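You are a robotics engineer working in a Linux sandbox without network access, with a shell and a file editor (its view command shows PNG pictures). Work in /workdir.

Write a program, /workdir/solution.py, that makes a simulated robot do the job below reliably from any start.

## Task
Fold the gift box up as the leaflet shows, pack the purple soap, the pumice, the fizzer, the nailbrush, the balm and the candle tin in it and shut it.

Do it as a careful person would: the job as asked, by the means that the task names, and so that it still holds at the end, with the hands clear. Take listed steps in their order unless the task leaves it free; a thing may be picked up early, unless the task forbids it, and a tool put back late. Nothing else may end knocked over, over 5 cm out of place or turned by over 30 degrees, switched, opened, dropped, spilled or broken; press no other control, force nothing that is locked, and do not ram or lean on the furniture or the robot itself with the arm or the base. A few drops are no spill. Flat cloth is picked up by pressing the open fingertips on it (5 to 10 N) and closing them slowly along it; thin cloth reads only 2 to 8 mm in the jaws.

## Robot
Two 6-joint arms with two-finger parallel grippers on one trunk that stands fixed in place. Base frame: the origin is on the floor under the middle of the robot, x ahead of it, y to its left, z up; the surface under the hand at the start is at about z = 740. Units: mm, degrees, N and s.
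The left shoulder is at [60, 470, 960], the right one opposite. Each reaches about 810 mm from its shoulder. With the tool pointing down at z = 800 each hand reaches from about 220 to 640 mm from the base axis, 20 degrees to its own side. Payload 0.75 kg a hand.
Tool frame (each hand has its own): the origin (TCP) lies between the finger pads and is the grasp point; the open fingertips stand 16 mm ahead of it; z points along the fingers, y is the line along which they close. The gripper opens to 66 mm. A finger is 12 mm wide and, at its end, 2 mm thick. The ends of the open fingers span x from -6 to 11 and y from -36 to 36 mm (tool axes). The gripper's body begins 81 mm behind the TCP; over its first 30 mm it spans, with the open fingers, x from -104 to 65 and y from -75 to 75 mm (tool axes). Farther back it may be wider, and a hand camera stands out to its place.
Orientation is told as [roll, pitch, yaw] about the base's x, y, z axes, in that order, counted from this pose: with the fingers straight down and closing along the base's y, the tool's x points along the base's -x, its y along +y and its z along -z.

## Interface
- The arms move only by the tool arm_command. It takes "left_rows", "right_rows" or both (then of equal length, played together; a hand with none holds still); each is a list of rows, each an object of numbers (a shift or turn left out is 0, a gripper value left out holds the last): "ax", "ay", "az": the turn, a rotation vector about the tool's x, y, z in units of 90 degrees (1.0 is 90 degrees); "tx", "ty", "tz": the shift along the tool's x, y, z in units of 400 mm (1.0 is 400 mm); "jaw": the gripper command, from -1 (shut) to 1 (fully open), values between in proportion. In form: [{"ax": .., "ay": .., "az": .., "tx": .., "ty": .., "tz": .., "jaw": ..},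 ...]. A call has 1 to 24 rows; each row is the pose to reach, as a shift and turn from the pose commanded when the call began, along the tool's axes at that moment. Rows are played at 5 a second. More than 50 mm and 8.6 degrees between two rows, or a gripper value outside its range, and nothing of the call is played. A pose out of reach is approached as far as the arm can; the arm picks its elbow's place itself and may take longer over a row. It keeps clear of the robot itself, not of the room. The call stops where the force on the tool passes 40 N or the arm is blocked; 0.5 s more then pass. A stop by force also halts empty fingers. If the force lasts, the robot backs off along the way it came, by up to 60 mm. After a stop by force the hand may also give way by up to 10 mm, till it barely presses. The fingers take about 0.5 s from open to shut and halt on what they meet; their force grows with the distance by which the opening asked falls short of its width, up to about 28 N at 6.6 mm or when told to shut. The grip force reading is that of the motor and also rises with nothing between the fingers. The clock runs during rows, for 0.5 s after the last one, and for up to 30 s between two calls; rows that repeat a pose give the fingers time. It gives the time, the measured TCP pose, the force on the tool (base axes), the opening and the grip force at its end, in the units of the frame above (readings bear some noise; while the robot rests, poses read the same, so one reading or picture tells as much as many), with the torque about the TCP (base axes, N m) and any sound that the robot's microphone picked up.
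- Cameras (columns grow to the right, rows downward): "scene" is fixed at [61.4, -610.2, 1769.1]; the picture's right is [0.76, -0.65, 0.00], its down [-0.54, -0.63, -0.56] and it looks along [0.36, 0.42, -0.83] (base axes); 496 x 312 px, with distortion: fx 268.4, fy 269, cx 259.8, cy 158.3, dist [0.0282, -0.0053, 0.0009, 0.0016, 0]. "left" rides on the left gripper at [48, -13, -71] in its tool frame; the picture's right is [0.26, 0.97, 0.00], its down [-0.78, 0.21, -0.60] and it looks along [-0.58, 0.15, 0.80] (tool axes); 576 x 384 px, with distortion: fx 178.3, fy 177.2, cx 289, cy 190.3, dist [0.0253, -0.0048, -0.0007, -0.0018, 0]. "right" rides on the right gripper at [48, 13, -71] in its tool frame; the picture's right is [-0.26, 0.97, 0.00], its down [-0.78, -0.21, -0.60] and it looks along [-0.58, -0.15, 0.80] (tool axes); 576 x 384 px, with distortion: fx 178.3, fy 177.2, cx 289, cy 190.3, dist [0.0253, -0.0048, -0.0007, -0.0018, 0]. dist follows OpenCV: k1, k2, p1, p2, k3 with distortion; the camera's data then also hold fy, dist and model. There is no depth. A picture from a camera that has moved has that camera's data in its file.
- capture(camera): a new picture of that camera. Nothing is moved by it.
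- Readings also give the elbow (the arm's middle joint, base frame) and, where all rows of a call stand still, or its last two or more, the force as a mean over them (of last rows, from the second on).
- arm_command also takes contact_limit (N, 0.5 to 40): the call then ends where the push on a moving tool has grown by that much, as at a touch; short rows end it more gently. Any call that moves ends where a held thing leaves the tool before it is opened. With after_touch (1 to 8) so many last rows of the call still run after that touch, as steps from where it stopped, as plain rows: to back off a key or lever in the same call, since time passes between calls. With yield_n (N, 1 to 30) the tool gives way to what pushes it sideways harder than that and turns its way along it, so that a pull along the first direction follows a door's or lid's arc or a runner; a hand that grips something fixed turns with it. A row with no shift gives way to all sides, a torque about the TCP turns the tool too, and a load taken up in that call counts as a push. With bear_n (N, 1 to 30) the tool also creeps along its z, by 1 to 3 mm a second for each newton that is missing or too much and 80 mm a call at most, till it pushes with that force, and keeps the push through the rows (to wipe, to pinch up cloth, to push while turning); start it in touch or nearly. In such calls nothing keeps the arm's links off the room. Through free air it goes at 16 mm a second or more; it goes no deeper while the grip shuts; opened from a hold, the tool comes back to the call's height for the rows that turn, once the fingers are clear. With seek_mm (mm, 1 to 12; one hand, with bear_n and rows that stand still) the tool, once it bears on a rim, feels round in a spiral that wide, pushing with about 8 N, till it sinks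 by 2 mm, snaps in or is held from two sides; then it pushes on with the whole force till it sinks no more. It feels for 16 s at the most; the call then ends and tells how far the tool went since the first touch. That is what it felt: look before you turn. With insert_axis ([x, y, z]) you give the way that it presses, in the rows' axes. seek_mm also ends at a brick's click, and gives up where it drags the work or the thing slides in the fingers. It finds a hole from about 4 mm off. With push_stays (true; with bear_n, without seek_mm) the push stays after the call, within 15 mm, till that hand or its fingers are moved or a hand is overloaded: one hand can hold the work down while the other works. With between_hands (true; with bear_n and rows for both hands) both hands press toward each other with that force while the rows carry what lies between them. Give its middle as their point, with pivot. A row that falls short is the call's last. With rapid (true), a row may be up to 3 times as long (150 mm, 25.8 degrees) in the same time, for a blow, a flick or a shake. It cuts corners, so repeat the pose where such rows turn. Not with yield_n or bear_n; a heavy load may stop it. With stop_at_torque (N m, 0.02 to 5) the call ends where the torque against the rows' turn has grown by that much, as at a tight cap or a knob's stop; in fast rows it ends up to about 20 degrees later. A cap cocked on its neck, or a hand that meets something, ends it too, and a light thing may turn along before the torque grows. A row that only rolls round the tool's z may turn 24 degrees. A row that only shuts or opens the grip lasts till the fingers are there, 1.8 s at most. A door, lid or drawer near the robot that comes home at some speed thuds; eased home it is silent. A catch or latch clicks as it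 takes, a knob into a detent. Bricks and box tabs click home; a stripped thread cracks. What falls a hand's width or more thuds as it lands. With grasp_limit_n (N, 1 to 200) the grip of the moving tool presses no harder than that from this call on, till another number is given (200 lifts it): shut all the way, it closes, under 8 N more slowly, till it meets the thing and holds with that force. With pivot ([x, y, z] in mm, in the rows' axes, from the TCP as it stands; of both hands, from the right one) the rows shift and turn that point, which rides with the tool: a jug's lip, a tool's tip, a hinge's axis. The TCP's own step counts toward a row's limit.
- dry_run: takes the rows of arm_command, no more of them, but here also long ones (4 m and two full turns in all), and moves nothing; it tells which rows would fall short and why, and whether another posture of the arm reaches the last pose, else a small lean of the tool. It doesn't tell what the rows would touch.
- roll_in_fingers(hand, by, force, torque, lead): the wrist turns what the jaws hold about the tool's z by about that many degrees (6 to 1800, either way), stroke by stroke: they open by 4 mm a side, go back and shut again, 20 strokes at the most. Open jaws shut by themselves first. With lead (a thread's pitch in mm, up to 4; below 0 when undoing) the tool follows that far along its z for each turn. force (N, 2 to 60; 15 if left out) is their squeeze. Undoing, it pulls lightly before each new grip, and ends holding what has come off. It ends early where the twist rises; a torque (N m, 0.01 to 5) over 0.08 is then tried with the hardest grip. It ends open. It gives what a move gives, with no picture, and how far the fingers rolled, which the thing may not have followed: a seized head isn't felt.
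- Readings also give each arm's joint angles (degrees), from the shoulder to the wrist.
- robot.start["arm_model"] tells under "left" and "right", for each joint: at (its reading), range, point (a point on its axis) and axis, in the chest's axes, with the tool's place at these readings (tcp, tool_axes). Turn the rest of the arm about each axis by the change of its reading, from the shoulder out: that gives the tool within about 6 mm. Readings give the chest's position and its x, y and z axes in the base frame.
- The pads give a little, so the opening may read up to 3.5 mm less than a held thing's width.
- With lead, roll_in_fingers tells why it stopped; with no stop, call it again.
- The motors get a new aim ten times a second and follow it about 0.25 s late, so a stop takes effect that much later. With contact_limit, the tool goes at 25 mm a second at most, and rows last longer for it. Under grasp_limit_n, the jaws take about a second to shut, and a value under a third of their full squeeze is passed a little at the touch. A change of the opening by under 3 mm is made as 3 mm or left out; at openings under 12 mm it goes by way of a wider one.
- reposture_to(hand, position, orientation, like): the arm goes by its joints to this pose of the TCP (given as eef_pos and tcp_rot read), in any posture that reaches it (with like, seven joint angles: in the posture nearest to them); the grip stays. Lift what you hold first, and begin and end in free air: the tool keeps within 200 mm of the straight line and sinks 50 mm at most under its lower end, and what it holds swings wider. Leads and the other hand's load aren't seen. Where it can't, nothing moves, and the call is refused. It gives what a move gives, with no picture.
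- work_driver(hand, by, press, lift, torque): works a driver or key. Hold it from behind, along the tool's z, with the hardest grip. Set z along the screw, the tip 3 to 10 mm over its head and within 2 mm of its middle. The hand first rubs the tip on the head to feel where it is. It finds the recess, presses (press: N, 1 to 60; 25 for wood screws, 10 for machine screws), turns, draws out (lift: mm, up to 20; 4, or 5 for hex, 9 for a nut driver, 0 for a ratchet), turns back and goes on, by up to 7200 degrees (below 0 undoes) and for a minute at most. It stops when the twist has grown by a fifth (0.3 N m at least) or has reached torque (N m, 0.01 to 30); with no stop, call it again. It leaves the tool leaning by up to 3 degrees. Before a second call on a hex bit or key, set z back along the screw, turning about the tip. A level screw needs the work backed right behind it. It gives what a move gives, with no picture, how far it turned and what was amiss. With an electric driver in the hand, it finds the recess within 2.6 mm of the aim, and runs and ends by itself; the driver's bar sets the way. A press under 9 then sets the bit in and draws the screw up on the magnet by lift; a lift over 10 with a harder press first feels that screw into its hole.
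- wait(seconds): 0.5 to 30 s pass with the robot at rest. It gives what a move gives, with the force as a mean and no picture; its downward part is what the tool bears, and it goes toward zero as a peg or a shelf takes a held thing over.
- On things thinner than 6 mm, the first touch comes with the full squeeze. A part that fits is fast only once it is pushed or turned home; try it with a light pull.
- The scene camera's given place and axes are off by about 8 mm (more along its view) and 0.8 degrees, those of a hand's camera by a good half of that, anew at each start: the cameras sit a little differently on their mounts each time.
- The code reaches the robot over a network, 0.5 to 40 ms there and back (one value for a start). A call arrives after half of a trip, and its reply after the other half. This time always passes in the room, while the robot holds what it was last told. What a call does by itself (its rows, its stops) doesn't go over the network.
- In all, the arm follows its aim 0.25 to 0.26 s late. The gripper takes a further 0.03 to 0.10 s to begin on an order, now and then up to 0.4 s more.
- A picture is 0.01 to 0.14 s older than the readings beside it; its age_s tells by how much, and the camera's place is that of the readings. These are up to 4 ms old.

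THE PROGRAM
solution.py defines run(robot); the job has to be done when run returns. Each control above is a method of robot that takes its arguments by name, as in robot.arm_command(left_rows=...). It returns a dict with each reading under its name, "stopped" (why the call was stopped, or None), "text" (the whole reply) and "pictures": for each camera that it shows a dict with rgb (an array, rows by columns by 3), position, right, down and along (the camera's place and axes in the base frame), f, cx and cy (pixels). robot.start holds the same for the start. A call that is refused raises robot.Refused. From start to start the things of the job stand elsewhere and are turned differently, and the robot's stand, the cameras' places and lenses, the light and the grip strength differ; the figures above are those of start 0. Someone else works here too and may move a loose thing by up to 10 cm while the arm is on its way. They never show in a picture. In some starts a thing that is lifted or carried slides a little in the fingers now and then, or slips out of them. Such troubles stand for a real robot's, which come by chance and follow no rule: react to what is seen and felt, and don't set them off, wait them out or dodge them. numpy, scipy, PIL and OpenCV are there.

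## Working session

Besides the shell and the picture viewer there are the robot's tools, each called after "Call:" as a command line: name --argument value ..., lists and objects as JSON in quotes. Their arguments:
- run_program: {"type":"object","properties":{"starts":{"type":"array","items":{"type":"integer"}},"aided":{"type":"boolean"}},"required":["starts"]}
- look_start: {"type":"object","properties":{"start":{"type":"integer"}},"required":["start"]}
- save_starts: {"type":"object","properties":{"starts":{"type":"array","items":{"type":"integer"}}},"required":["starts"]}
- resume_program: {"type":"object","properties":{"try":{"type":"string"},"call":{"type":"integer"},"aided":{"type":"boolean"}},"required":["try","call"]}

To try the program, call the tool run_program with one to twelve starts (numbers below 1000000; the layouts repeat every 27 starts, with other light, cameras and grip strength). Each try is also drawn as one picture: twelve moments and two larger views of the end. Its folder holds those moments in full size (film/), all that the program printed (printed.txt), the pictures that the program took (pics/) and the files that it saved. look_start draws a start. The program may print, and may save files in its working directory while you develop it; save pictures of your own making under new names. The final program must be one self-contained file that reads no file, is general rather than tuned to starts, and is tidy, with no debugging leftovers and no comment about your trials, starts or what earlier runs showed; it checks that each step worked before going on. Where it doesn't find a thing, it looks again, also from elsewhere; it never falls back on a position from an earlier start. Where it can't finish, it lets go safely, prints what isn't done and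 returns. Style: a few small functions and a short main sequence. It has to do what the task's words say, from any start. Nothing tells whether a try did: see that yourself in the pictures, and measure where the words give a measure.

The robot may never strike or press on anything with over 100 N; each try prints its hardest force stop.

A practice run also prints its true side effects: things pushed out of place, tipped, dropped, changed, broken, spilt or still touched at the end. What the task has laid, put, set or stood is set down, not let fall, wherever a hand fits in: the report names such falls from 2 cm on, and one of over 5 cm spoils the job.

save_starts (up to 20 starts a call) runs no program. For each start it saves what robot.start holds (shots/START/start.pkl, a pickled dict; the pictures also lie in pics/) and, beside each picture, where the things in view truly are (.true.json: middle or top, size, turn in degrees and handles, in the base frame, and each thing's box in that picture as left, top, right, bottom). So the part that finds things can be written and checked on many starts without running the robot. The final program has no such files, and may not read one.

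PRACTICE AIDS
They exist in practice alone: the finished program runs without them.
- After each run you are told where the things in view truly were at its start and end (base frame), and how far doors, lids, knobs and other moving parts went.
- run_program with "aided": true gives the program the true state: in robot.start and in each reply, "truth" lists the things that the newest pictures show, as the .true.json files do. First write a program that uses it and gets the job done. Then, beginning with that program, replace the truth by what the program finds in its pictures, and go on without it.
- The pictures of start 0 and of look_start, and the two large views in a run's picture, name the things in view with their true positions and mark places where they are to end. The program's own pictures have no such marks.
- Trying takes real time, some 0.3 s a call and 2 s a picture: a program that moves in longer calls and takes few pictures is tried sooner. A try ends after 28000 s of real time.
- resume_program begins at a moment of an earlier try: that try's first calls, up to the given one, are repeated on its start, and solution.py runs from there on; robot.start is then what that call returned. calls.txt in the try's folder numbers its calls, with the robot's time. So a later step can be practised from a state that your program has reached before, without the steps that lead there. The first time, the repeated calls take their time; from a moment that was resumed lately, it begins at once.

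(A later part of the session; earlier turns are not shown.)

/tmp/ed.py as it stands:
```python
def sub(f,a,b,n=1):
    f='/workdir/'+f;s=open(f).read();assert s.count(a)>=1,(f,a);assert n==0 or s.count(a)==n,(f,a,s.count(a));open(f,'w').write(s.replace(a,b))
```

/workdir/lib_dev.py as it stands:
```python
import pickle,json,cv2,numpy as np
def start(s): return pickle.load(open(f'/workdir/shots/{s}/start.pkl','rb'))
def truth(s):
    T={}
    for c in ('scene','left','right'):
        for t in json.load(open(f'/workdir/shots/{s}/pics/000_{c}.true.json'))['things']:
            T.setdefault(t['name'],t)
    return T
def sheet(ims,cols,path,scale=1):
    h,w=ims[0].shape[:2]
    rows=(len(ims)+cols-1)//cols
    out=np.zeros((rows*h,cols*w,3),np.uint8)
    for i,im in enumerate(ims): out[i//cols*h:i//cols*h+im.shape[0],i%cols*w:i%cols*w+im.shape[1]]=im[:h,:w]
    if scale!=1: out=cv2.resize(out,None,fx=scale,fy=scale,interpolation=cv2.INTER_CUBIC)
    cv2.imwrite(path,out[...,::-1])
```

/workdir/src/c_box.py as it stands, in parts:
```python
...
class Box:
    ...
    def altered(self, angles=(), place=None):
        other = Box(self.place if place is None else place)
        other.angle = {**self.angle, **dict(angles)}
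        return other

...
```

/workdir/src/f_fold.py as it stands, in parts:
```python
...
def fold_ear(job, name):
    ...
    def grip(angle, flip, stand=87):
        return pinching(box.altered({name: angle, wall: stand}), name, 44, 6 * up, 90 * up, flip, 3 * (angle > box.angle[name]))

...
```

```bash
cd /workdir; cat > /tmp/e1.py <<'E'
import sys;sys.path.insert(0,'/tmp')
from ed import sub
f='src/f_fold.py'
sub(f,"box.altered({name: angle, wall: stand}), name, 44, 6 * up, 90 * up, flip, 3 * (angle > box.angle[name]))","box.altered({name: max(angle, -12), wall: stand}), name, 44, 6 * up, 90 * up, flip, 3 * (angle > 20))")
E
python3 /tmp/e1.py; (time python3 fake.py 0 9 19 12) 2>&1 | tail -30 &  (python3 fake.py 5 23 1 2) 2>&1 | tail -30; wait; grep -n "no room\|score\|== put\|take\|TROUBLE" runs/070_start22/log.txt runs/070_start26/log.txt | cut -c1-150
```

```text
0 DONE t=1106 cpu=10
   carries: ['fold in the back ear+', 'roll the front wall', 'pack pumice'] parked 3
    527 1090 WARN GAP shut the lid ['shut_lid:421', '<lambda>:117'] (16,)
    528 1092 WARN GAP shut the lid ['shut_lid:424', '<lambda>:117'] (12,)
9 DONE t=1114 cpu=12
   carries: ['fold in the back ear-', 'roll the front wall', 'pack candle tin'] parked 4
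    543 1098 WARN GAP shut the lid ['shut_lid:421', '<lambda>:117'] (18,)
    544 1100 WARN GAP shut the lid ['shut_lid:424', '<lambda>:117'] (12,)
19 DONE t=1107 cpu=12
   carries: ['fold in the back ear+', 'roll the front wall', 'pack pumice'] parked 4
    541 1091 WARN GAP shut the lid ['shut_lid:421', '<lambda>:117'] (17,)
    542 1094 WARN GAP shut the lid ['shut_lid:424', '<lambda>:117'] (12,)
12 DONE t=1118 cpu=12
   carries: ['fold in the back ear+', 'roll the front wall', 'pack pumice'] parked 4
    543 1103 WARN GAP shut the lid ['shut_lid:421', '<lambda>:117'] (17,)
    544 1105 WARN GAP shut the lid ['shut_lid:424', '<lambda>:117'] (12,)

real	0m46.603s
user	0m46.304s
sys	0m0.080s
5 DONE t=1167 cpu=12
   carries: ['fold in the back ear+', 'roll the front wall', 'pack pumice'] parked 5
    566 1151 WARN GAP shut the lid ['shut_lid:421', '<lambda>:117'] (16,)
    567 1154 WARN GAP shut the lid ['shut_lid:424', '<lambda>:117'] (12,)
23 DONE t=1147 cpu=13
   carries: ['fold in the back ear+', 'roll the front wall', 'pack pumice'] parked 5
    561 1132 WARN GAP shut the lid ['shut_lid:421', '<lambda>:117'] (17,)
    562 1134 WARN GAP shut the lid ['shut_lid:424', '<lambda>:117'] (12,)
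1 DONE t=1155 cpu=12
   carries: ['fold in the back ear+', 'roll the front wall', 'pack pumice'] parked 5
    562 1140 WARN GAP shut the lid ['shut_lid:421', '<lambda>:117'] (17,)
    563 1142 WARN GAP shut the lid ['shut_lid:424', '<lambda>:117'] (12,)
2 DONE t=1127 cpu=11
   carries: ['fold in the back ear+', 'roll the front wall', 'pack pumice'] parked 4
     45   67 WARN LEAFLET put aside pumice ['land:265', 'take:52'] ('left',)
    545 1112 WARN GAP shut the lid ['shut_lid:421', '<lambda>:117'] (17,)
    546 1114 WARN GAP shut the lid ['shut_lid:424', '<lambda>:117'] (12,)
runs/070_start22/log.txt:27:  43   41 == put aside balm | box (480,-3,16) 
runs/070_start22/log.txt:28:  43   41 score ((83,left))
runs/070_start22/log.txt:30:  51   58 take balm left (90,-20,0) level 1.3 w 38.2
runs/070_start22/log.txt:32:  60   71 == put aside pumice | box (480,-3,16) 
runs/070_start22/log.txt:33:  60   71 score ((8,left))
runs/070_start22/log.txt:35:  63   79 TROUBLE the pumice does not lie where it did
runs/070_start22/log.txt:43:  80   97 == put aside pumice | box (480,-3,16) 
runs/070_start22/log.txt:44:  80   97 score ((72,left))
runs/070_start22/log.txt:46:  82  100 TROUBLE the pumice does not lie where it did
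runs/070_start22/log.txt:54:  99  118 == put aside pumice | box (480,-3,16) 
runs/070_start22/log.txt:55:  99  118 score ((72,left))
runs/070_start22/log.txt:57: 101  123 TROUBLE the pumice does not lie where it did
runs/070_start22/log.txt:65: 118  140 == put aside pumice | box (480,-3,16) 
runs/070_start22/log.txt:66: 118  140 score ((72,left))
runs/070_start22/log.txt:68: 120  143 TROUBLE the pumice does not lie where it did
runs/070_start22/log.txt:76: 137  161 == put aside pumice | box (480,-3,16) 
runs/070_start22/log.txt:77: 137  161 score ((71,left))
runs/070_start22/log.txt:79: 139  165 TROUBLE the pumice does not lie where it did
runs/070_start22/log.txt:87: 156  183 == put aside pumice | box (480,-3,16) 
runs/070_start22/log.txt:88: 156  183 score ((72,left))
runs/070_start22/log.txt:90: 158  186 TROUBLE the pumice does not lie where it did
runs/070_start26/log.txt:27:  43   41 == put aside pumice | box (423,-29,-172) 
runs/070_start26/log.txt:28:  43   41 score ((49,left))
runs/070_start26/log.txt:30:  51   58 take pumice left (90,-20,9) level -0.0 w 42.2
runs/070_start26/log.txt:32:  60   71 == put aside purple soap | box (423,-29,-172) 
runs/070_start26/log.txt:33:  60   71 score ((93,left))
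runs/070_start26/log.txt:35:  68   82 take purple soap left (90,0,0) level 0.9 w 43.2
runs/070_start26/log.txt:37:  77   93 == put aside fizzer | box (423,-29,-172) 
runs/070_start26/log.txt:38:  77   93 score ((91,right))
runs/070_start26/log.txt:40:  85  105 take fizzer right (300,0,0) level 1.8 w 42.6
runs/070_start26/log.txt:43:  94  117 score ((8,left),(12,right))
runs/070_start26/log.txt:50: 111  146 score ((28,left),(28,right))
runs/070_start26/log.txt:56: 128  178 score ((13,left))
runs/070_start26/log.txt:65: 152  220 score ((18,left))
runs/070_start26/log.txt:72: 168  249 score ((19,left))
runs/070_start26/log.txt:78: 179  273 score ((15,left))
runs/070_start26/log.txt:84: 190  295 score ((5,left),(-14,right))
runs/070_start26/log.txt:89: 200  318 no room no hand gets there
runs/070_start26/log.txt:90: 200  318 score ((30,left),(28,right))
runs/070_start26/log.txt:98: 219  348 score ((23,left))
runs/070_start26/log.txt:105: 236  379 score ((30,left),(22,right))
runs/070_start26/log.txt:112: 253  417 score ((30,left))
runs/070_start26/log.txt:181: 412  672 no room the two hands find no room
runs/070_start26/log.txt:182: 412  672 score ((26,left),(23,right))
```

Call:
run_program --starts '[54,72,75,76,80,63,67,71,55,56]' --aided true

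```text
start 54: the program ran to its end; ended at 651 s after 406 calls; force stops 0; side effects: none; picture: runs/073_start54/film.png
truly, at the start (base frame, mm): gift box middle [390.0, 13.0, 741.0], turned 12.0 degrees; purple soap middle [550.0, 255.0, 750.0], turned 81.0 degrees; gift box inside top [389.0, 14.0, 743.0], turned 12.0 degrees; pumice middle [572.0, 496.0, 750.0], turned 145.0 degrees; fizzer middle [681.0, -171.0, 749.0], turned 29.0 degrees; nailbrush middle [674.0, -369.0, 751.0], turned 100.0 degrees; balm middle [423.0, 543.0, 749.0], turned 128.0 degrees; candle tin middle [529.0, -372.0, 749.0], turned -107.0 degrees; gift box lid middle [342.0, 237.0, 741.0], turned to 0.0 degrees (shut 90.0, open 0.0); gift box right lid wing middle [441.0, 261.0, 741.0], turned to 0.0 degrees (shut 90.0, open 0.0); gift box lid flap middle [320.0, 342.0, 741.0], turned to 0.0 degrees (shut 90.0, open 0.0); gift box back wall middle [365.0, 127.0, 741.0], turned to -0.0 degrees (shut 90.0, open 0.0); gift box right back ear middle [475.0, 150.0, 741.0], turned to 0.0 degrees (shut 90.0, open 0.0); gift box left lid wing middle [242.0, 219.0, 741.0], turned to 0.0 degrees (shut 90.0, open 0.0); gift box left back ear middle [256.0, 104.0, 741.0], turned to 0.0 degrees (shut 90.0, open 0.0); gift box right side middle [499.0, 36.0, 741.0], turned to 0.0 degrees (shut 90.0, open 0.0)
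truly, at the end (base frame, mm): gift box middle [354.0, 24.0, 741.0], turned -2.0 degrees; purple soap middle [298.0, 491.0, 750.0], turned 104.0 degrees; gift box inside top [354.0, 25.0, 743.0], turned -2.0 degrees; pumice middle [572.0, 496.0, 750.0], turned 145.0 degrees; fizzer middle [626.0, -495.0, 749.0], turned -3.0 degrees; nailbrush middle [479.0, -496.0, 751.0], turned 89.0 degrees; balm middle [423.0, 543.0, 749.0], turned 128.0 degrees; candle tin middle [529.0, -372.0, 749.0], turned -107.0 degrees; gift box lid flap middle [365.0, 360.0, 742.0], turned to 0.0 degrees (shut 90.0, open 0.0); gift box lid middle [361.0, 253.0, 741.0], turned to -0.0 degrees (shut 90.0, open 0.0); gift box right lid wing middle [463.0, 253.0, 742.0], turned to 0.6 degrees (shut 90.0, open 0.0); gift box left lid wing middle [260.0, 259.0, 742.0], turned to 0.6 degrees (shut 90.0, open 0.0); gift box back wall middle [358.0, 141.0, 741.0], turned to 0.0 degrees (shut 90.0, open 0.0); gift box right back ear middle [416.0, 110.0, 769.0], turned to 88.8 degrees (shut 90.0, open 0.0); gift box left back ear middle [297.0, 114.0, 769.0], turned to 88.8 degrees (shut 90.0, open 0.0); gift box inner wall middle [348.0, -150.0, 750.0], turned to 18.7 degrees (shut 90.0, open 0.0)
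truly, parts that move: gift box lid turns from 90 (shut) to 0 (open) degrees: 0 at the start, 0 to 0.2 on the way, -0 at the end; gift box right lid wing turns from 90 (shut) to 0 (open) degrees: 0 at the start, 0 to 0.7 on the way, 0.6 at the end; gift box lid flap turns from 90 (shut) to 0 (open) degrees: 0 at the start, 0 to 0 on the way, 0 at the end; gift box back wall turns from 90 (shut) to 0 (open) degrees: -0 at the start, -0.6 to 0.9 on the way, 0 at the end; gift box right back ear turns from 90 (shut) to 0 (open) degrees: 0 at the start, -32.4 to 153.2 on the way, 88.8 at the end; gift box left lid wing turns from 90 (shut) to 0 (open) degrees: 0 at the start, 0 to 0.7 on the way, 0.6 at the end; gift box left back ear turns from 90 (shut) to 0 (open) degrees: 0 at the start, -47.7 to 153 on the way, 88.8 at the end; gift box right side turns from 90 (shut) to 0 (open) degrees: 0 at the start, 0 to 150 on the way, 86.6 at the end
FAILED at fold in the front ear- : Trouble('could not fold in the front ear-') t=651 cpu=14

start 72: the program ran to its end; ended at 1321 s after 757 calls; force stops 0; side effects: none; picture: runs/073_start72/film.png
truly, at the start (base frame, mm): gift box middle [355.0, -141.0, 741.0], turned -26.0 degrees; purple soap middle [362.0, 283.0, 750.0], turned 112.0 degrees; gift box inside top [356.0, -139.0, 743.0], turned -26.0 degrees; pumice middle [413.0, 460.0, 750.0], turned -154.0 degrees; fizzer middle [421.0, -385.0, 749.0], turned -157.0 degrees; nailbrush middle [686.0, -296.0, 751.0], turned -33.0 degrees; balm middle [444.0, 265.0, 749.0], turned 26.0 degrees; candle tin middle [540.0, -451.0, 749.0], turned -148.0 degrees; gift box right front ear middle [404.0, -296.0, 741.0], turned to -0.0 degrees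 (shut 90.0, open 0.0); gift box left lid wing middle [367.0, 113.0, 741.0], turned to 0.0 degrees (shut 90.0, open 0.0); gift box right side middle [456.0, -190.0, 741.0], turned to 0.0 degrees (shut 90.0, open 0.0); gift box left back ear middle [307.0, 14.0, 741.0], turned to 0.0 degrees (shut 90.0, open 0.0); gift box front wall middle [303.0, -246.0, 741.0], turned to -0.0 degrees (shut 90.0, open 0.0); gift box wall top middle [291.0, -272.0, 741.0], turned to -0.0 degrees (shut 90.0, open 0.0); gift box inner wall middle [278.0, -297.0, 741.0], turned to 0.0 degrees (shut 90.0, open 0.0); gift box lid middle [457.0, 65.0, 741.0], turned to 0.0 degrees (shut 90.0, open 0.0)
truly, at the end (base frame, mm): gift box inside top [413.0, -3.0, 743.0], turned -3.0 degrees; gift box wall top middle [408.0, -93.0, 793.0], turned to 87.8 degrees (shut 90.0, open 0.0); gift box front wall middle [408.0, -96.0, 767.0], turned to 89.4 degrees (shut 90.0, open 0.0); gift box back wall middle [418.0, 88.0, 767.0], turned to 87.9 degrees (shut 90.0, open 0.0)
truly, parts that move: gift box right front ear turns from 90 (shut) to 0 (open) degrees: -0 at the start, -30.5 to 155.2 on the way, 89.6 at the end; gift box left lid wing turns from 90 (shut) to 0 (open) degrees: 0 at the start, 0 to 159.8 on the way, 92.1 at the end; gift box right side turns from 90 (shut) to 0 (open) degrees: 0 at the start, 0 to 149.6 on the way, 89.6 at the end; gift box left back ear turns from 90 (shut) to 0 (open) degrees: 0 at the start, -45.4 to 153.1 on the way, 89.5 at the end; gift box front wall turns from 90 (shut) to 0 (open) degrees: -0 at the start, -0.3 to 90.6 on the way, 89.4 at the end; gift box wall top turns from 90 (shut) to 0 (open) degrees: -0 at the start, -0.1 to 89.9 on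 the way, 87.8 at the end; gift box inner wall turns from 90 (shut) to 0 (open) degrees: 0 at the start, -0.1 to 132.8 on the way, 91.4 at the end; gift box lid turns from 90 (shut) to 0 (open) degrees: 0 at the start, -1.4 to 94.3 on the way, 94.3 at the end
DONE t=1321 cpu=23

start 75: the program ran to its end; ended at 1423 s after 835 calls; force stops 0; side effects: none; picture: runs/073_start75/film.png
truly, at the start (base frame, mm): gift box middle [377.0, -8.0, 741.0], turned -22.0 degrees; purple soap middle [313.0, 397.0, 750.0], turned 128.0 degrees; gift box inside top [377.0, -7.0, 743.0], turned -22.0 degrees; pumice middle [436.0, 478.0, 750.0], turned -94.0 degrees; fizzer middle [411.0, -372.0, 749.0], turned -151.0 degrees; nailbrush middle [730.0, -330.0, 751.0], turned 152.0 degrees; balm middle [648.0, 357.0, 749.0], turned 151.0 degrees; candle tin middle [653.0, -510.0, 749.0], turned -152.0 degrees; gift box left back ear middle [317.0, 142.0, 741.0], turned to 0.0 degrees (shut 90.0, open 0.0); gift box left lid wing middle [370.0, 246.0, 741.0], turned to 0.0 degrees (shut 90.0, open 0.0); gift box back wall middle [421.0, 100.0, 741.0], turned to -0.0 degrees (shut 90.0, open 0.0); gift box left side middle [273.0, 34.0, 741.0], turned to 0.0 degrees (shut 90.0, open 0.0); gift box lid middle [463.0, 204.0, 741.0], turned to 0.0 degrees (shut 90.0, open 0.0); gift box left front ear middle [228.0, -75.0, 741.0], turned to -0.0 degrees (shut 90.0, open 0.0); gift box wall top middle [321.0, -144.0, 741.0], turned to -0.0 degrees (shut 90.0, open 0.0); gift box front wall middle [332.0, -117.0, 741.0], turned to -0.0 degrees (shut 90.0, open 0.0)
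truly, at the end (base frame, mm): gift box inside top [415.0, -2.0, 743.0], turned -4.0 degrees; gift box wall top middle [409.0, -92.0, 793.0], turned to 84.5 degrees (shut 90.0, open 0.0); gift box back wall middle [421.0, 89.0, 767.0], turned to 87.7 degrees (shut 90.0, open 0.0); gift box front wall middle [409.0, -95.0, 767.0], turned to 89.5 degrees (shut 90.0, open 0.0); gift box inner wall middle [410.0, -88.0, 768.0], turned to 94.7 degrees (shut 90.0, open 0.0)
truly, parts that move: gift box left back ear turns from 90 (shut) to 0 (open) degrees: 0 at the start, -39.9 to 152.9 on the way, 89.6 at the end; gift box left lid wing turns from 90 (shut) to 0 (open) degrees: 0 at the start, 0 to 159.5 on the way, 88.9 at the end; gift box back wall turns from 90 (shut) to 0 (open) degrees: -0 at the start, -0.5 to 87.7 on the way, 87.7 at the end; gift box left side turns from 90 (shut) to 0 (open) degrees: 0 at the start, 0 to 151.9 on the way, 89.6 at the end; gift box lid turns from 90 (shut) to 0 (open) degrees: 0 at the start, -2.8 to 94.5 on the way, 94.5 at the end; gift box left front ear turns from 90 (shut) to 0 (open) degrees: -0 at the start, -39.5 to 153.1 on the way, 89.6 at the end; gift box wall top turns from 90 (shut) to 0 (open) degrees: -0 at the start, -0.2 to 86.4 on the way, 84.5 at the end; gift box front wall turns from 90 (shut) to 0 (open) degrees: -0 at the start, -0.2 to 90.6 on the way, 89.5 at the end
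DONE t=1423 cpu=25

start 76: the program ran to its end; ended at 322 s after 282 calls; force stops 0; side effects: none; picture: runs/073_start76/film.png
truly, at the start (base frame, mm): gift box middle [478.0, -2.0, 741.0], turned 16.0 degrees; purple soap middle [373.0, 434.0, 750.0], turned 21.0 degrees; gift box inside top [477.0, -1.0, 743.0], turned 16.0 degrees; pumice middle [659.0, 154.0, 750.0], turned 66.0 degrees; fizzer middle [483.0, -289.0, 749.0], turned -60.0 degrees; nailbrush middle [493.0, -457.0, 751.0], turned 162.0 degrees; balm middle [668.0, 279.0, 749.0], turned -42.0 degrees; candle tin middle [612.0, -432.0, 749.0], turned -168.0 degrees; gift box left front ear middle [402.0, -146.0, 741.0], turned to -0.0 degrees (shut 90.0, open 0.0); gift box left side middle [370.0, -33.0, 741.0], turned to 0.0 degrees (shut 90.0, open 0.0); gift box front wall middle [509.0, -115.0, 741.0], turned to -0.0 degrees (shut 90.0, open 0.0); gift box wall top middle [517.0, -143.0, 741.0], turned to -0.0 degrees (shut 90.0, open 0.0); gift box inner wall middle [525.0, -170.0, 741.0], turned to 0.0 degrees (shut 90.0, open 0.0); gift box left back ear middle [338.0, 80.0, 741.0], turned to 0.0 degrees (shut 90.0, open 0.0); gift box back wall middle [446.0, 111.0, 741.0], turned to -0.0 degrees (shut 90.0, open 0.0); gift box right front ear middle [617.0, -85.0, 741.0], turned to -0.0 degrees (shut 90.0, open 0.0)
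truly, at the end (base frame, mm): gift box middle [478.0, -2.0, 741.0], turned 16.0 degrees; purple soap middle [373.0, 434.0, 750.0], turned 21.0 degrees; gift box inside top [477.0, -1.0, 743.0], turned 16.0 degrees; pumice middle [659.0, 154.0, 750.0], turned 66.0 degrees; fizzer middle [483.0, -289.0, 749.0], turned -60.0 degrees; nailbrush middle [493.0, -457.0, 751.0], turned 162.0 degrees; balm middle [621.0, 493.0, 749.0], turned -23.0 degrees; candle tin middle [612.0, -432.0, 749.0], turned -168.0 degrees; gift box lid flap middle [387.0, 322.0, 741.0], turned to 0.0 degrees (shut 90.0, open 0.0); gift box lid middle [416.0, 219.0, 741.0], turned to 0.0 degrees (shut 90.0, open 0.0); gift box left lid wing middle [317.0, 194.0, 741.0], turned to 0.0 degrees (shut 90.0, open 0.0); gift box right lid wing middle [513.0, 249.0, 741.0], turned to 0.0 degrees (shut 90.0, open 0.0); gift box back wall middle [446.0, 111.0, 741.0], turned to -0.0 degrees (shut 90.0, open 0.0); gift box inner wall middle [525.0, -170.0, 741.0], turned to 0.0 degrees (shut 90.0, open 0.0); gift box left front ear middle [402.0, -146.0, 741.0], turned to -0.0 degrees (shut 90.0, open 0.0); gift box left back ear middle [338.0, 80.0, 741.0], turned to 0.0 degrees (shut 90.0, open 0.0)
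truly, parts that move: gift box left front ear turns from 90 (shut) to 0 (open) degrees: -0 at the start, -0 to -0 on the way, -0 at the end; gift box left side turns from 90 (shut) to 0 (open) degrees: 0 at the start, 0 to 0 on the way, 0 at the end; gift box front wall turns from 90 (shut) to 0 (open) degrees: -0 at the start, -0 to -0 on the way, -0 at the end; gift box wall top turns from 90 (shut) to 0 (open) degrees: -0 at the start, -0 to -0 on the way, -0 at the end; gift box inner wall turns from 90 (shut) to 0 (open) degrees: 0 at the start, 0 to 0 on the way, 0 at the end; gift box left back ear turns from 90 (shut) to 0 (open) degrees: 0 at the start, 0 to 0 on the way, 0 at the end; gift box back wall turns from 90 (shut) to 0 (open) degrees: -0 at the start, -0 to -0 on the way, -0 at the end; gift box right front ear turns from 90 (shut) to 0 (open) degrees: -0 at the start, -0 to -0 on the way, -0 at the end
FAILED at put aside pumice : Trouble('could not put aside the pumice') t=322 cpu=19

start 80: the program ran to its end; ended at 1300 s after 759 calls; force stops 0; side effects: none; picture: runs/073_start80/film.png
truly, at the start (base frame, mm): gift box middle [421.0, -27.0, 741.0], turned -172.0 degrees; purple soap middle [391.0, 335.0, 750.0], turned -131.0 degrees; gift box inside top [421.0, -29.0, 743.0], turned -172.0 degrees; pumice middle [683.0, 271.0, 750.0], turned 43.0 degrees; fizzer middle [328.0, -386.0, 749.0], turned -83.0 degrees; nailbrush middle [516.0, -476.0, 751.0], turned -75.0 degrees; balm middle [490.0, 450.0, 749.0], turned -41.0 degrees; candle tin middle [612.0, -482.0, 749.0], turned -34.0 degrees; gift box right front ear middle [293.0, 73.0, 741.0], turned to -0.0 degrees (shut 90.0, open 0.0); gift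 box front wall middle [404.0, 89.0, 741.0], turned to -0.0 degrees (shut 90.0, open 0.0); gift box wall top middle [399.0, 117.0, 741.0], turned to -0.0 degrees (shut 90.0, open 0.0); gift box inner wall middle [395.0, 145.0, 741.0], turned to 0.0 degrees (shut 90.0, open 0.0); gift box right side middle [310.0, -44.0, 741.0], turned to 0.0 degrees (shut 90.0, open 0.0); gift box right back ear middle [327.0, -159.0, 741.0], turned to 0.0 degrees (shut 90.0, open 0.0); gift box left front ear middle [514.0, 105.0, 741.0], turned to -0.0 degrees (shut 90.0, open 0.0); gift box back wall middle [438.0, -143.0, 741.0], turned to -0.0 degrees (shut 90.0, open 0.0)
truly, at the end (base frame, mm): gift box inside top [400.0, -8.0, 743.0], turned -175.0 degrees; gift box wall top middle [393.0, 81.0, 793.0], turned to 86.0 degrees (shut 90.0, open 0.0); gift box back wall middle [407.0, -99.0, 767.0], turned to 87.9 degrees (shut 90.0, open 0.0); gift box inner wall middle [393.0, 78.0, 768.0], turned to 93.2 degrees (shut 90.0, open 0.0)
truly, parts that move: gift box right front ear turns from 90 (shut) to 0 (open) degrees: -0 at the start, -44.9 to 153.1 on the way, 89.6 at the end; gift box front wall turns from 90 (shut) to 0 (open) degrees: -0 at the start, -0.2 to 90.6 on the way, 89.5 at the end; gift box wall top turns from 90 (shut) to 0 (open) degrees: -0 at the start, -0.1 to 88.2 on the way, 86 at the end; gift box inner wall turns from 90 (shut) to 0 (open) degrees: 0 at the start, -0.1 to 130.1 on the way, 93.2 at the end; gift box right side turns from 90 (shut) to 0 (open) degrees: 0 at the start, 0 to 153.5 on the way, 89.6 at the end; gift box right back ear turns from 90 (shut) to 0 (open) degrees: 0 at the start, -45.2 to 153.3 on the way, 89.5 at the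 end; gift box left front ear turns from 90 (shut) to 0 (open) degrees: -0 at the start, -30 to 154.3 on the way, 89.6 at the end; gift box back wall turns from 90 (shut) to 0 (open) degrees: -0 at the start, -0.5 to 87.9 on the way, 87.9 at the end
DONE t=1300 cpu=22

start 63: the program ran to its end; ended at 1319 s after 750 calls; force stops 0; side effects: none; picture: runs/073_start63/film.png
truly, at the start (base frame, mm): gift box middle [394.0, 148.0, 741.0], turned 150.0 degrees; purple soap middle [615.0, 486.0, 750.0], turned -102.0 degrees; gift box inside top [393.0, 146.0, 743.0], turned 150.0 degrees; pumice middle [519.0, 473.0, 750.0], turned -13.0 degrees; fizzer middle [464.0, -285.0, 749.0], turned 152.0 degrees; nailbrush middle [241.0, -308.0, 751.0], turned -153.0 degrees; balm middle [713.0, 289.0, 749.0], turned -41.0 degrees; candle tin middle [337.0, -308.0, 749.0], turned -41.0 degrees; gift box left lid wing middle [368.0, -105.0, 741.0], turned to 0.0 degrees (shut 90.0, open 0.0); gift box lid middle [281.0, -52.0, 741.0], turned to 0.0 degrees (shut 90.0, open 0.0); gift box right front ear middle [354.0, 305.0, 741.0], turned to -0.0 degrees (shut 90.0, open 0.0); gift box left back ear middle [433.0, -9.0, 741.0], turned to 0.0 degrees (shut 90.0, open 0.0); gift box front wall middle [451.0, 250.0, 741.0], turned to -0.0 degrees (shut 90.0, open 0.0); gift box back wall middle [336.0, 46.0, 741.0], turned to -0.0 degrees (shut 90.0, open 0.0); gift box right side middle [296.0, 203.0, 741.0], turned to 0.0 degrees (shut 90.0, open 0.0); gift box wall top middle [466.0, 275.0, 741.0], turned to -0.0 degrees (shut 90.0, open 0.0)
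truly, at the end (base frame, mm): gift box wall top middle [402.0, 85.0, 793.0], turned to 82.8 degrees (shut 90.0, open 0.0); gift box back wall middle [413.0, -95.0, 767.0], turned to 87.9 degrees (shut 90.0, open 0.0); gift box front wall middle [401.0, 89.0, 767.0], turned to 89.5 degrees (shut 90.0, open 0.0); gift box inner wall middle [402.0, 82.0, 768.0], turned to 96.4 degrees (shut 90.0, open 0.0)
truly, parts that move: gift box left lid wing turns from 90 (shut) to 0 (open) degrees: 0 at the start, 0 to 158.1 on the way, 91.4 at the end; gift box lid turns from 90 (shut) to 0 (open) degrees: 0 at the start, -1.9 to 94.3 on the way, 94.3 at the end; gift box right front ear turns from 90 (shut) to 0 (open) degrees: -0 at the start, -45.9 to 154 on the way, 89.6 at the end; gift box left back ear turns from 90 (shut) to 0 (open) degrees: 0 at the start, -30.3 to 153.3 on the way, 89.5 at the end; gift box front wall turns from 90 (shut) to 0 (open) degrees: -0 at the start, -0.2 to 90.6 on the way, 89.5 at the end; gift box back wall turns from 90 (shut) to 0 (open) degrees: -0 at the start, -0.4 to 87.9 on the way, 87.9 at the end; gift box right side turns from 90 (shut) to 0 (open) degrees: 0 at the start, 0 to 153.8 on the way, 89 at the end; gift box wall top turns from 90 (shut) to 0 (open) degrees: -0 at the start, -0.1 to 88.2 on the way, 82.8 at the end
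DONE t=1319 cpu=24

start 67: the program ran to its end; ended at 1373 s after 783 calls; force stops 0; side effects: none; picture: runs/073_start67/film.png
truly, at the start (base frame, mm): gift box middle [441.0, 19.0, 741.0], turned 15.0 degrees; purple soap middle [706.0, 400.0, 750.0], turned -115.0 degrees; gift box inside top [440.0, 21.0, 743.0], turned 15.0 degrees; pumice middle [445.0, 433.0, 750.0], turned -151.0 degrees; fizzer middle [413.0, -413.0, 749.0], turned -7.0 degrees; nailbrush middle [642.0, -280.0, 751.0], turned -46.0 degrees; balm middle [546.0, 353.0, 749.0], turned 1.0 degrees; candle tin middle [546.0, -275.0, 749.0], turned 4.0 degrees; gift box back wall middle [410.0, 132.0, 741.0], turned to -0.0 degrees (shut 90.0, open 0.0); gift box lid middle [381.0, 240.0, 741.0], turned to 0.0 degrees (shut 90.0, open 0.0); gift box left back ear middle [302.0, 102.0, 741.0], turned to 0.0 degrees (shut 90.0, open 0.0); gift box left lid wing middle [281.0, 217.0, 741.0], turned to 0.0 degrees (shut 90.0, open 0.0); gift box left front ear middle [364.0, -124.0, 741.0], turned to -0.0 degrees (shut 90.0, open 0.0); gift box right lid wing middle [478.0, 270.0, 741.0], turned to 0.0 degrees (shut 90.0, open 0.0); gift box left side middle [333.0, -10.0, 741.0], turned to 0.0 degrees (shut 90.0, open 0.0); gift box right back ear middle [518.0, 161.0, 741.0], turned to 0.0 degrees (shut 90.0, open 0.0)
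truly, at the end (base frame, mm): gift box inside top [410.0, 3.0, 743.0], turned -4.0 degrees; gift box wall top middle [405.0, -87.0, 793.0], turned to 87.7 degrees (shut 90.0, open 0.0); gift box front wall middle [404.0, -90.0, 767.0], turned to 89.4 degrees (shut 90.0, open 0.0); gift box inner wall middle [405.0, -83.0, 768.0], turned to 91.5 degrees (shut 90.0, open 0.0); gift box back wall middle [416.0, 94.0, 767.0], turned to 87.7 degrees (shut 90.0, open 0.0)
truly, parts that move: gift box back wall turns from 90 (shut) to 0 (open) degrees: -0 at the start, -0.6 to 87.7 on the way, 87.7 at the end; gift box lid turns from 90 (shut) to 0 (open) degrees: 0 at the start, -1 to 94.5 on the way, 94.5 at the end; gift box left back ear turns from 90 (shut) to 0 (open) degrees: 0 at the start, -48.2 to 153.1 on the way, 89.5 at the end; gift box left lid wing turns from 90 (shut) to 0 (open) degrees: 0 at the start, 0 to 158.8 on the way, 91.6 at the end; gift box left front ear turns from 90 (shut) to 0 (open) degrees: -0 at the start, -47.9 to 153.8 on the way, 89.6 at the end; gift box right lid wing turns from 90 (shut) to 0 (open) degrees: 0 at the start, 0 to 158 on the way, 88 at the end; gift box left side turns from 90 (shut) to 0 (open) degrees: 0 at the start, 0 to 154.4 on the way, 89.2 at the end; gift box right back ear turns from 90 (shut) to 0 (open) degrees: 0 at the start, -31.7 to 153.7 on the way, 89.1 at the end
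DONE t=1373 cpu=25

start 71: the program ran to its end; ended at 1037 s after 648 calls; force stops 3, the hardest at 40 N; side effects: none; picture: runs/073_start71/film.png
truly, at the start (base frame, mm): gift box middle [491.0, 58.0, 741.0], turned 156.0 degrees; purple soap middle [338.0, 230.0, 750.0], turned -40.0 degrees; gift box inside top [490.0, 56.0, 743.0], turned 156.0 degrees; pumice middle [411.0, 473.0, 750.0], turned 34.0 degrees; fizzer middle [450.0, -383.0, 749.0], turned -104.0 degrees; nailbrush middle [687.0, -382.0, 751.0], turned -55.0 degrees; balm middle [408.0, 327.0, 749.0], turned 108.0 degrees; candle tin middle [556.0, -338.0, 749.0], turned 151.0 degrees; gift box right side middle [388.0, 104.0, 741.0], turned to 0.0 degrees (shut 90.0, open 0.0); gift box right back ear middle [340.0, -2.0, 741.0], turned to 0.0 degrees (shut 90.0, open 0.0); gift box right front ear middle [437.0, 211.0, 741.0], turned to -0.0 degrees (shut 90.0, open 0.0); gift box right lid wing middle [302.0, -112.0, 741.0], turned to 0.0 degrees (shut 90.0, open 0.0); gift box lid middle [396.0, -151.0, 741.0], turned to 0.0 degrees (shut 90.0, open 0.0); gift box back wall middle [442.0, -49.0, 741.0], turned to -0.0 degrees (shut 90.0, open 0.0); gift box front wall middle [539.0, 165.0, 741.0], turned to -0.0 degrees (shut 90.0, open 0.0); gift box lid flap middle [352.0, -249.0, 741.0], turned to 0.0 degrees (shut 90.0, open 0.0)
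truly, at the end (base frame, mm): gift box middle [410.0, -13.0, 741.0], turned -171.0 degrees; purple soap middle [274.0, 488.0, 750.0], turned 8.0 degrees; gift box inside top [410.0, -15.0, 743.0], turned -171.0 degrees; pumice middle [411.0, 473.0, 750.0], turned 34.0 degrees; fizzer middle [334.0, -492.0, 749.0], turned -120.0 degrees; nailbrush middle [618.0, -496.0, 751.0], turned -64.0 degrees; balm middle [576.0, 489.0, 749.0], turned 132.0 degrees; candle tin middle [475.0, -514.0, 749.0], turned 131.0 degrees; gift box lid flap middle [461.0, -346.0, 742.0], turned to 0.0 degrees (shut 90.0, open 0.0); gift box inner wall middle [394.0, 90.0, 812.0], turned to 66.9 degrees (shut 90.0, open 0.0); gift box wall top middle [392.0, 104.0, 789.0], turned to 1.3 degrees (shut 90.0, open 0.0); gift box lid middle [445.0, -240.0, 741.0], turned to 0.0 degrees (shut 90.0, open 0.0); gift box front wall middle [394.0, 90.0, 764.0], turned to 60.4 degrees (shut 90.0, open 0.0); gift box left lid wing middle [546.0, -228.0, 742.0], turned to 0.6 degrees (shut 90.0, open 0.0); gift box right front ear middle [331.0, 63.0, 775.0], turned to 91.2 degrees (shut 90.0, open 0.0); gift box left front ear middle [460.0, 81.0, 773.0], turned to 94.4 degrees (shut 90.0, open 0.0)
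truly, parts that move: gift box right side turns from 90 (shut) to 0 (open) degrees: 0 at the start, 0 to 153.8 on the way, 72.2 at the end; gift box right back ear turns from 90 (shut) to 0 (open) degrees: 0 at the start, -46.3 to 153.7 on the way, 82.4 at the end; gift box right front ear turns from 90 (shut) to 0 (open) degrees: -0 at the start, -46 to 154.2 on the way, 91.2 at the end; gift box right lid wing turns from 90 (shut) to 0 (open) degrees: 0 at the start, 0 to 0.9 on the way, 0.6 at the end; gift box lid turns from 90 (shut) to 0 (open) degrees: 0 at the start, -0.2 to 0.1 on the way, 0 at the end; gift box back wall turns from 90 (shut) to 0 (open) degrees: -0 at the start, -0.6 to 1 on the way, -0 at the end; gift box front wall turns from 90 (shut) to 0 (open) degrees: -0 at the start, -0.2 to 107.3 on the way, 60.4 at the end; gift box lid flap turns from 90 (shut) to 0 (open) degrees: 0 at the start, 0 to 0 on the way, 0 at the end
FAILED at roll the front wall : Trouble('could not roll the front wall') t=1037 cpu=24

start 55: the program ran to its end; ended at 1347 s after 775 calls; force stops 0; side effects: none; picture: runs/073_start55/film.png
truly, at the start (base frame, mm): gift box middle [373.0, -4.0, 741.0], turned 37.0 degrees; purple soap middle [493.0, 334.0, 750.0], turned 136.0 degrees; gift box inside top [372.0, -3.0, 743.0], turned 37.0 degrees; pumice middle [632.0, 357.0, 750.0], turned 140.0 degrees; fizzer middle [334.0, -420.0, 749.0], turned -132.0 degrees; nailbrush middle [441.0, -279.0, 751.0], turned 27.0 degrees; balm middle [538.0, 241.0, 749.0], turned 61.0 degrees; candle tin middle [639.0, -426.0, 749.0], turned -173.0 degrees; gift box left front ear middle [353.0, -165.0, 741.0], turned to -0.0 degrees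 (shut 90.0, open 0.0); gift box left side middle [283.0, -71.0, 741.0], turned to 0.0 degrees (shut 90.0, open 0.0); gift box back wall middle [303.0, 90.0, 741.0], turned to -0.0 degrees (shut 90.0, open 0.0); gift box front wall middle [443.0, -98.0, 741.0], turned to -0.0 degrees (shut 90.0, open 0.0); gift box right back ear middle [393.0, 157.0, 741.0], turned to 0.0 degrees (shut 90.0, open 0.0); gift box wall top middle [460.0, -121.0, 741.0], turned to -0.0 degrees (shut 90.0, open 0.0); gift box inner wall middle [477.0, -144.0, 741.0], turned to -0.0 degrees (shut 90.0, open 0.0); gift box lid middle [236.0, 180.0, 741.0], turned to -0.0 degrees (shut 90.0, open 0.0)
truly, at the end (base frame, mm): gift box wall top middle [405.0, -89.0, 793.0], turned to 89.2 degrees (shut 90.0, open 0.0); gift box front wall middle [405.0, -93.0, 767.0], turned to 89.4 degrees (shut 90.0, open 0.0); gift box inner wall middle [405.0, -86.0, 767.0], turned to 90.0 degrees (shut 90.0, open 0.0); gift box back wall middle [415.0, 91.0, 767.0], turned to 87.8 degrees (shut 90.0, open 0.0)
truly, parts that move: gift box left front ear turns from 90 (shut) to 0 (open) degrees: -0 at the start, -43.2 to 154.4 on the way, 89.6 at the end; gift box left side turns from 90 (shut) to 0 (open) degrees: 0 at the start, 0 to 153 on the way, 89.6 at the end; gift box back wall turns from 90 (shut) to 0 (open) degrees: -0 at the start, -1.8 to 87.8 on the way, 87.8 at the end; gift box front wall turns from 90 (shut) to 0 (open) degrees: -0 at the start, -0.2 to 90.6 on the way, 89.4 at the end; gift box right back ear turns from 90 (shut) to 0 (open) degrees: 0 at the start, -31 to 154.1 on the way, 89.2 at the end; gift box wall top turns from 90 (shut) to 0 (open) degrees: -0 at the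 start, -0.1 to 91.4 on the way, 89.2 at the end; gift box inner wall turns from 90 (shut) to 0 (open) degrees: -0 at the start, -0 to 132 on the way, 90 at the end; gift box lid turns from 90 (shut) to 0 (open) degrees: -0 at the start, -1.2 to 94.3 on the way, 94.3 at the end
DONE t=1347 cpu=24

start 56: the program ran to its end; ended at 1324 s after 781 calls; force stops 0; side effects: none; picture: runs/073_start56/film.png
truly, at the start (base frame, mm): gift box middle [474.0, -18.0, 741.0], turned 4.0 degrees; purple soap middle [344.0, 392.0, 750.0], turned -41.0 degrees; gift box inside top [474.0, -16.0, 743.0], turned 4.0 degrees; pumice middle [665.0, 307.0, 750.0], turned -17.0 degrees; fizzer middle [360.0, -296.0, 749.0], turned 33.0 degrees; nailbrush middle [480.0, -372.0, 751.0], turned -58.0 degrees; candle tin middle [495.0, -525.0, 749.0], turned 144.0 degrees; gift box left front ear middle [370.0, -142.0, 741.0], turned to -0.0 degrees (shut 90.0, open 0.0); gift box inner wall middle [485.0, -192.0, 741.0], turned to 0.0 degrees (shut 90.0, open 0.0); gift box wall top middle [484.0, -164.0, 741.0], turned to -0.0 degrees (shut 90.0, open 0.0); gift box front wall middle [482.0, -135.0, 741.0], turned to -0.0 degrees (shut 90.0, open 0.0); gift box left side middle [362.0, -25.0, 741.0], turned to 0.0 degrees (shut 90.0, open 0.0); gift box right front ear middle [593.0, -128.0, 741.0], turned to -0.0 degrees (shut 90.0, open 0.0); gift box left back ear middle [355.0, 92.0, 741.0], turned to 0.0 degrees (shut 90.0, open 0.0); gift box right side middle [586.0, -10.0, 741.0], turned to 0.0 degrees (shut 90.0, open 0.0); gift box back wall middle [467.0, 99.0, 741.0], turned to -0.0 degrees (shut 90.0, open 0.0)
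truly, at the end (base frame, mm): gift box inside top [408.0, -4.0, 743.0], turned -4.0 degrees; gift box wall top middle [401.0, -94.0, 793.0], turned to 84.8 degrees (shut 90.0, open 0.0); gift box front wall middle [401.0, -98.0, 767.0], turned to 89.5 degrees (shut 90.0, open 0.0); gift box lid flap middle [402.0, -86.0, 769.0], turned to 86.6 degrees (shut 90.0, open 0.0); gift box back wall middle [414.0, 86.0, 767.0], turned to 87.6 degrees (shut 90.0, open 0.0)
truly, parts that move: gift box left front ear turns from 90 (shut) to 0 (open) degrees: -0 at the start, -45.1 to 154.4 on the way, 89.6 at the end; gift box inner wall turns from 90 (shut) to 0 (open) degrees: 0 at the start, 0 to 130.3 on the way, 94.3 at the end; gift box wall top turns from 90 (shut) to 0 (open) degrees: -0 at the start, -0 to 87 on the way, 84.8 at the end; gift box front wall turns from 90 (shut) to 0 (open) degrees: -0 at the start, -0.2 to 90.6 on the way, 89.5 at the end; gift box left side turns from 90 (shut) to 0 (open) degrees: 0 at the start, 0 to 153.6 on the way, 89.2 at the end; gift box right front ear turns from 90 (shut) to 0 (open) degrees: -0 at the start, -30.8 to 152.8 on the way, 89.6 at the end; gift box left back ear turns from 90 (shut) to 0 (open) degrees: 0 at the start, -45.5 to 152.8 on the way, 89.4 at the end; gift box right side turns from 90 (shut) to 0 (open) degrees: 0 at the start, 0 to 149.7 on the way, 89.6 at the end
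DONE t=1324 cpu=24
```

```bash
cd /workdir; ls runs/073_start72 runs/073_start72/film; for n in 54 72 75 76 80 63 67 71 55 56; do echo "--- $n"; grep -h "TROUBLE\|slip\|free \|no room" runs/073_start$n/log.txt | cut -c1-110 | head -14; done
```

```text
runs/073_start72:
calls.txt
film
film.png
log.pkl
log.txt
pics
printed.txt
solution.py
states.pkl

runs/073_start72/film:
00_0s.png
01_39s.png
02_93s.png
03_134s.png
04_209s.png
05_293s.png
06_463s.png
07_646s.png
08_798s.png
09_934s.png
10_1157s.png
11_1321s.png
--- 54
 117  159 slip left
 117  159 slip right
 150  223 slip left
 150  223 slip right
 165  251 slip left
 165  251 slip right
 241  411 slip left
 241  411 slip right
 246  419 no room the two hands find no room
 318  560 TROUBLE out of the right arm's reach
 331  573 TROUBLE out of the right arm's reach
 344  586 TROUBLE out of the right arm's reach
 357  599 TROUBLE out of the right arm's reach
 370  612 TROUBLE out of the right arm's reach
--- 72
 155  216 slip left
 155  216 slip right
 187  274 slip left
 187  274 slip right
 255  418 slip left
 255  418 slip right
 260  426 no room the two hands find no room
 343  595 no room the two hands find no room
 469  809 slip left
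 469  809 slip right
 487  837 slip left
 487  837 slip right
 566 1004 no room no hand gets there
--- 75
  47   51 TROUBLE out of the right arm's reach
 120  173 slip left
 120  173 slip right
 121  173 slip left
 121  173 slip right
 122  174 TROUBLE the purple soap is not held well
 172  246 slip left
 172  246 slip right
 206  302 slip left
 206  302 slip right
 275  450 slip left
 275  450 slip right
 280  459 no room the two hands find no room
 364  628 no room the two hands find no room
--- 76
  61   70 no room no hand gets there
  61   70 TROUBLE no hand gets there
 105  120 TROUBLE the pumice is not held well
 150  172 TROUBLE the pumice is not held well
 195  224 TROUBLE the pumice is not held well
 240  275 TROUBLE the pumice is not held well
 279  317 TROUBLE the pumice does not lie where it did
--- 80
  45   45 TROUBLE out of the left arm's reach
 113  142 slip left
 113  142 slip right
 218  355 slip left
 218  355 slip right
 242  400 no room the two hands find no room
 307  532 no room the two hands find no room
 354  620 slip left
 354  620 slip right
 425  734 slip left
 425  734 slip right
 452  778 slip left
 452  778 slip right
 516  914 TROUBLE the lid did not stay up
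--- 63
 127  175 slip left
 127  175 slip right
 169  245 slip left
 169  245 slip right
 241  397 slip left
 241  397 slip right
 265  442 no room the two hands find no room
 328  568 no room the two hands find no room
 372  650 slip left
 372  650 slip right
 413  710 slip left
 413  710 slip right
 444  764 slip left
 444  764 slip right
--- 67
 125  167 TROUBLE the pumice is not held well
 147  200 slip left
 147  200 slip right
 192  285 slip left
 192  285 slip right
 269  444 no room the two hands find no room
 350  612 no room the two hands find no room
 399  704 slip left
 399  704 slip right
 440  766 slip left
 440  766 slip right
 480  840 slip left
 480  840 slip right
 498  868 slip left
--- 71
 145  190 slip left
 145  190 slip right
 191  272 slip left
 191  272 slip right
 264  420 slip left
 264  420 slip right
 288  465 no room the two hands find no room
 353  599 no room the two hands find no room
 377  646 slip left
 377  646 slip right
 538  886 TROUBLE the box does not lie as it did
 573  931 TROUBLE stopped in row 4 (left hand): the force on the tool passed its limit at 40 N (the readings a
 605  977 TROUBLE stopped in row 4 (left hand): the force on the tool passed its limit at 40 N (the readings a
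 636 1022 TROUBLE stopped in row 3 (left hand): the force on the tool passed its limit at 40 N (the readings a
--- 55
 175  259 slip left
 175  259 slip right
 242  398 slip left
 242  398 slip right
 247  406 no room the two hands find no room
 336  589 no room the two hands find no room
 382  673 slip left
 382  673 slip right
 423  731 slip left
 423  731 slip right
 463  806 slip left
 463  806 slip right
 481  835 slip left
 481  835 slip right
--- 56
 127  163 slip left
 127  163 slip right
 224  362 slip left
 224  362 slip right
 229  371 no room the two hands find no room
 312  535 no room the two hands find no room
 391  662 slip left
 391  662 slip right
 431  733 slip left
 431  733 slip right
 449  761 slip left
 449  761 slip right
 513  892 TROUBLE the lid did not stay up
 548  959 no room no hand gets there
```

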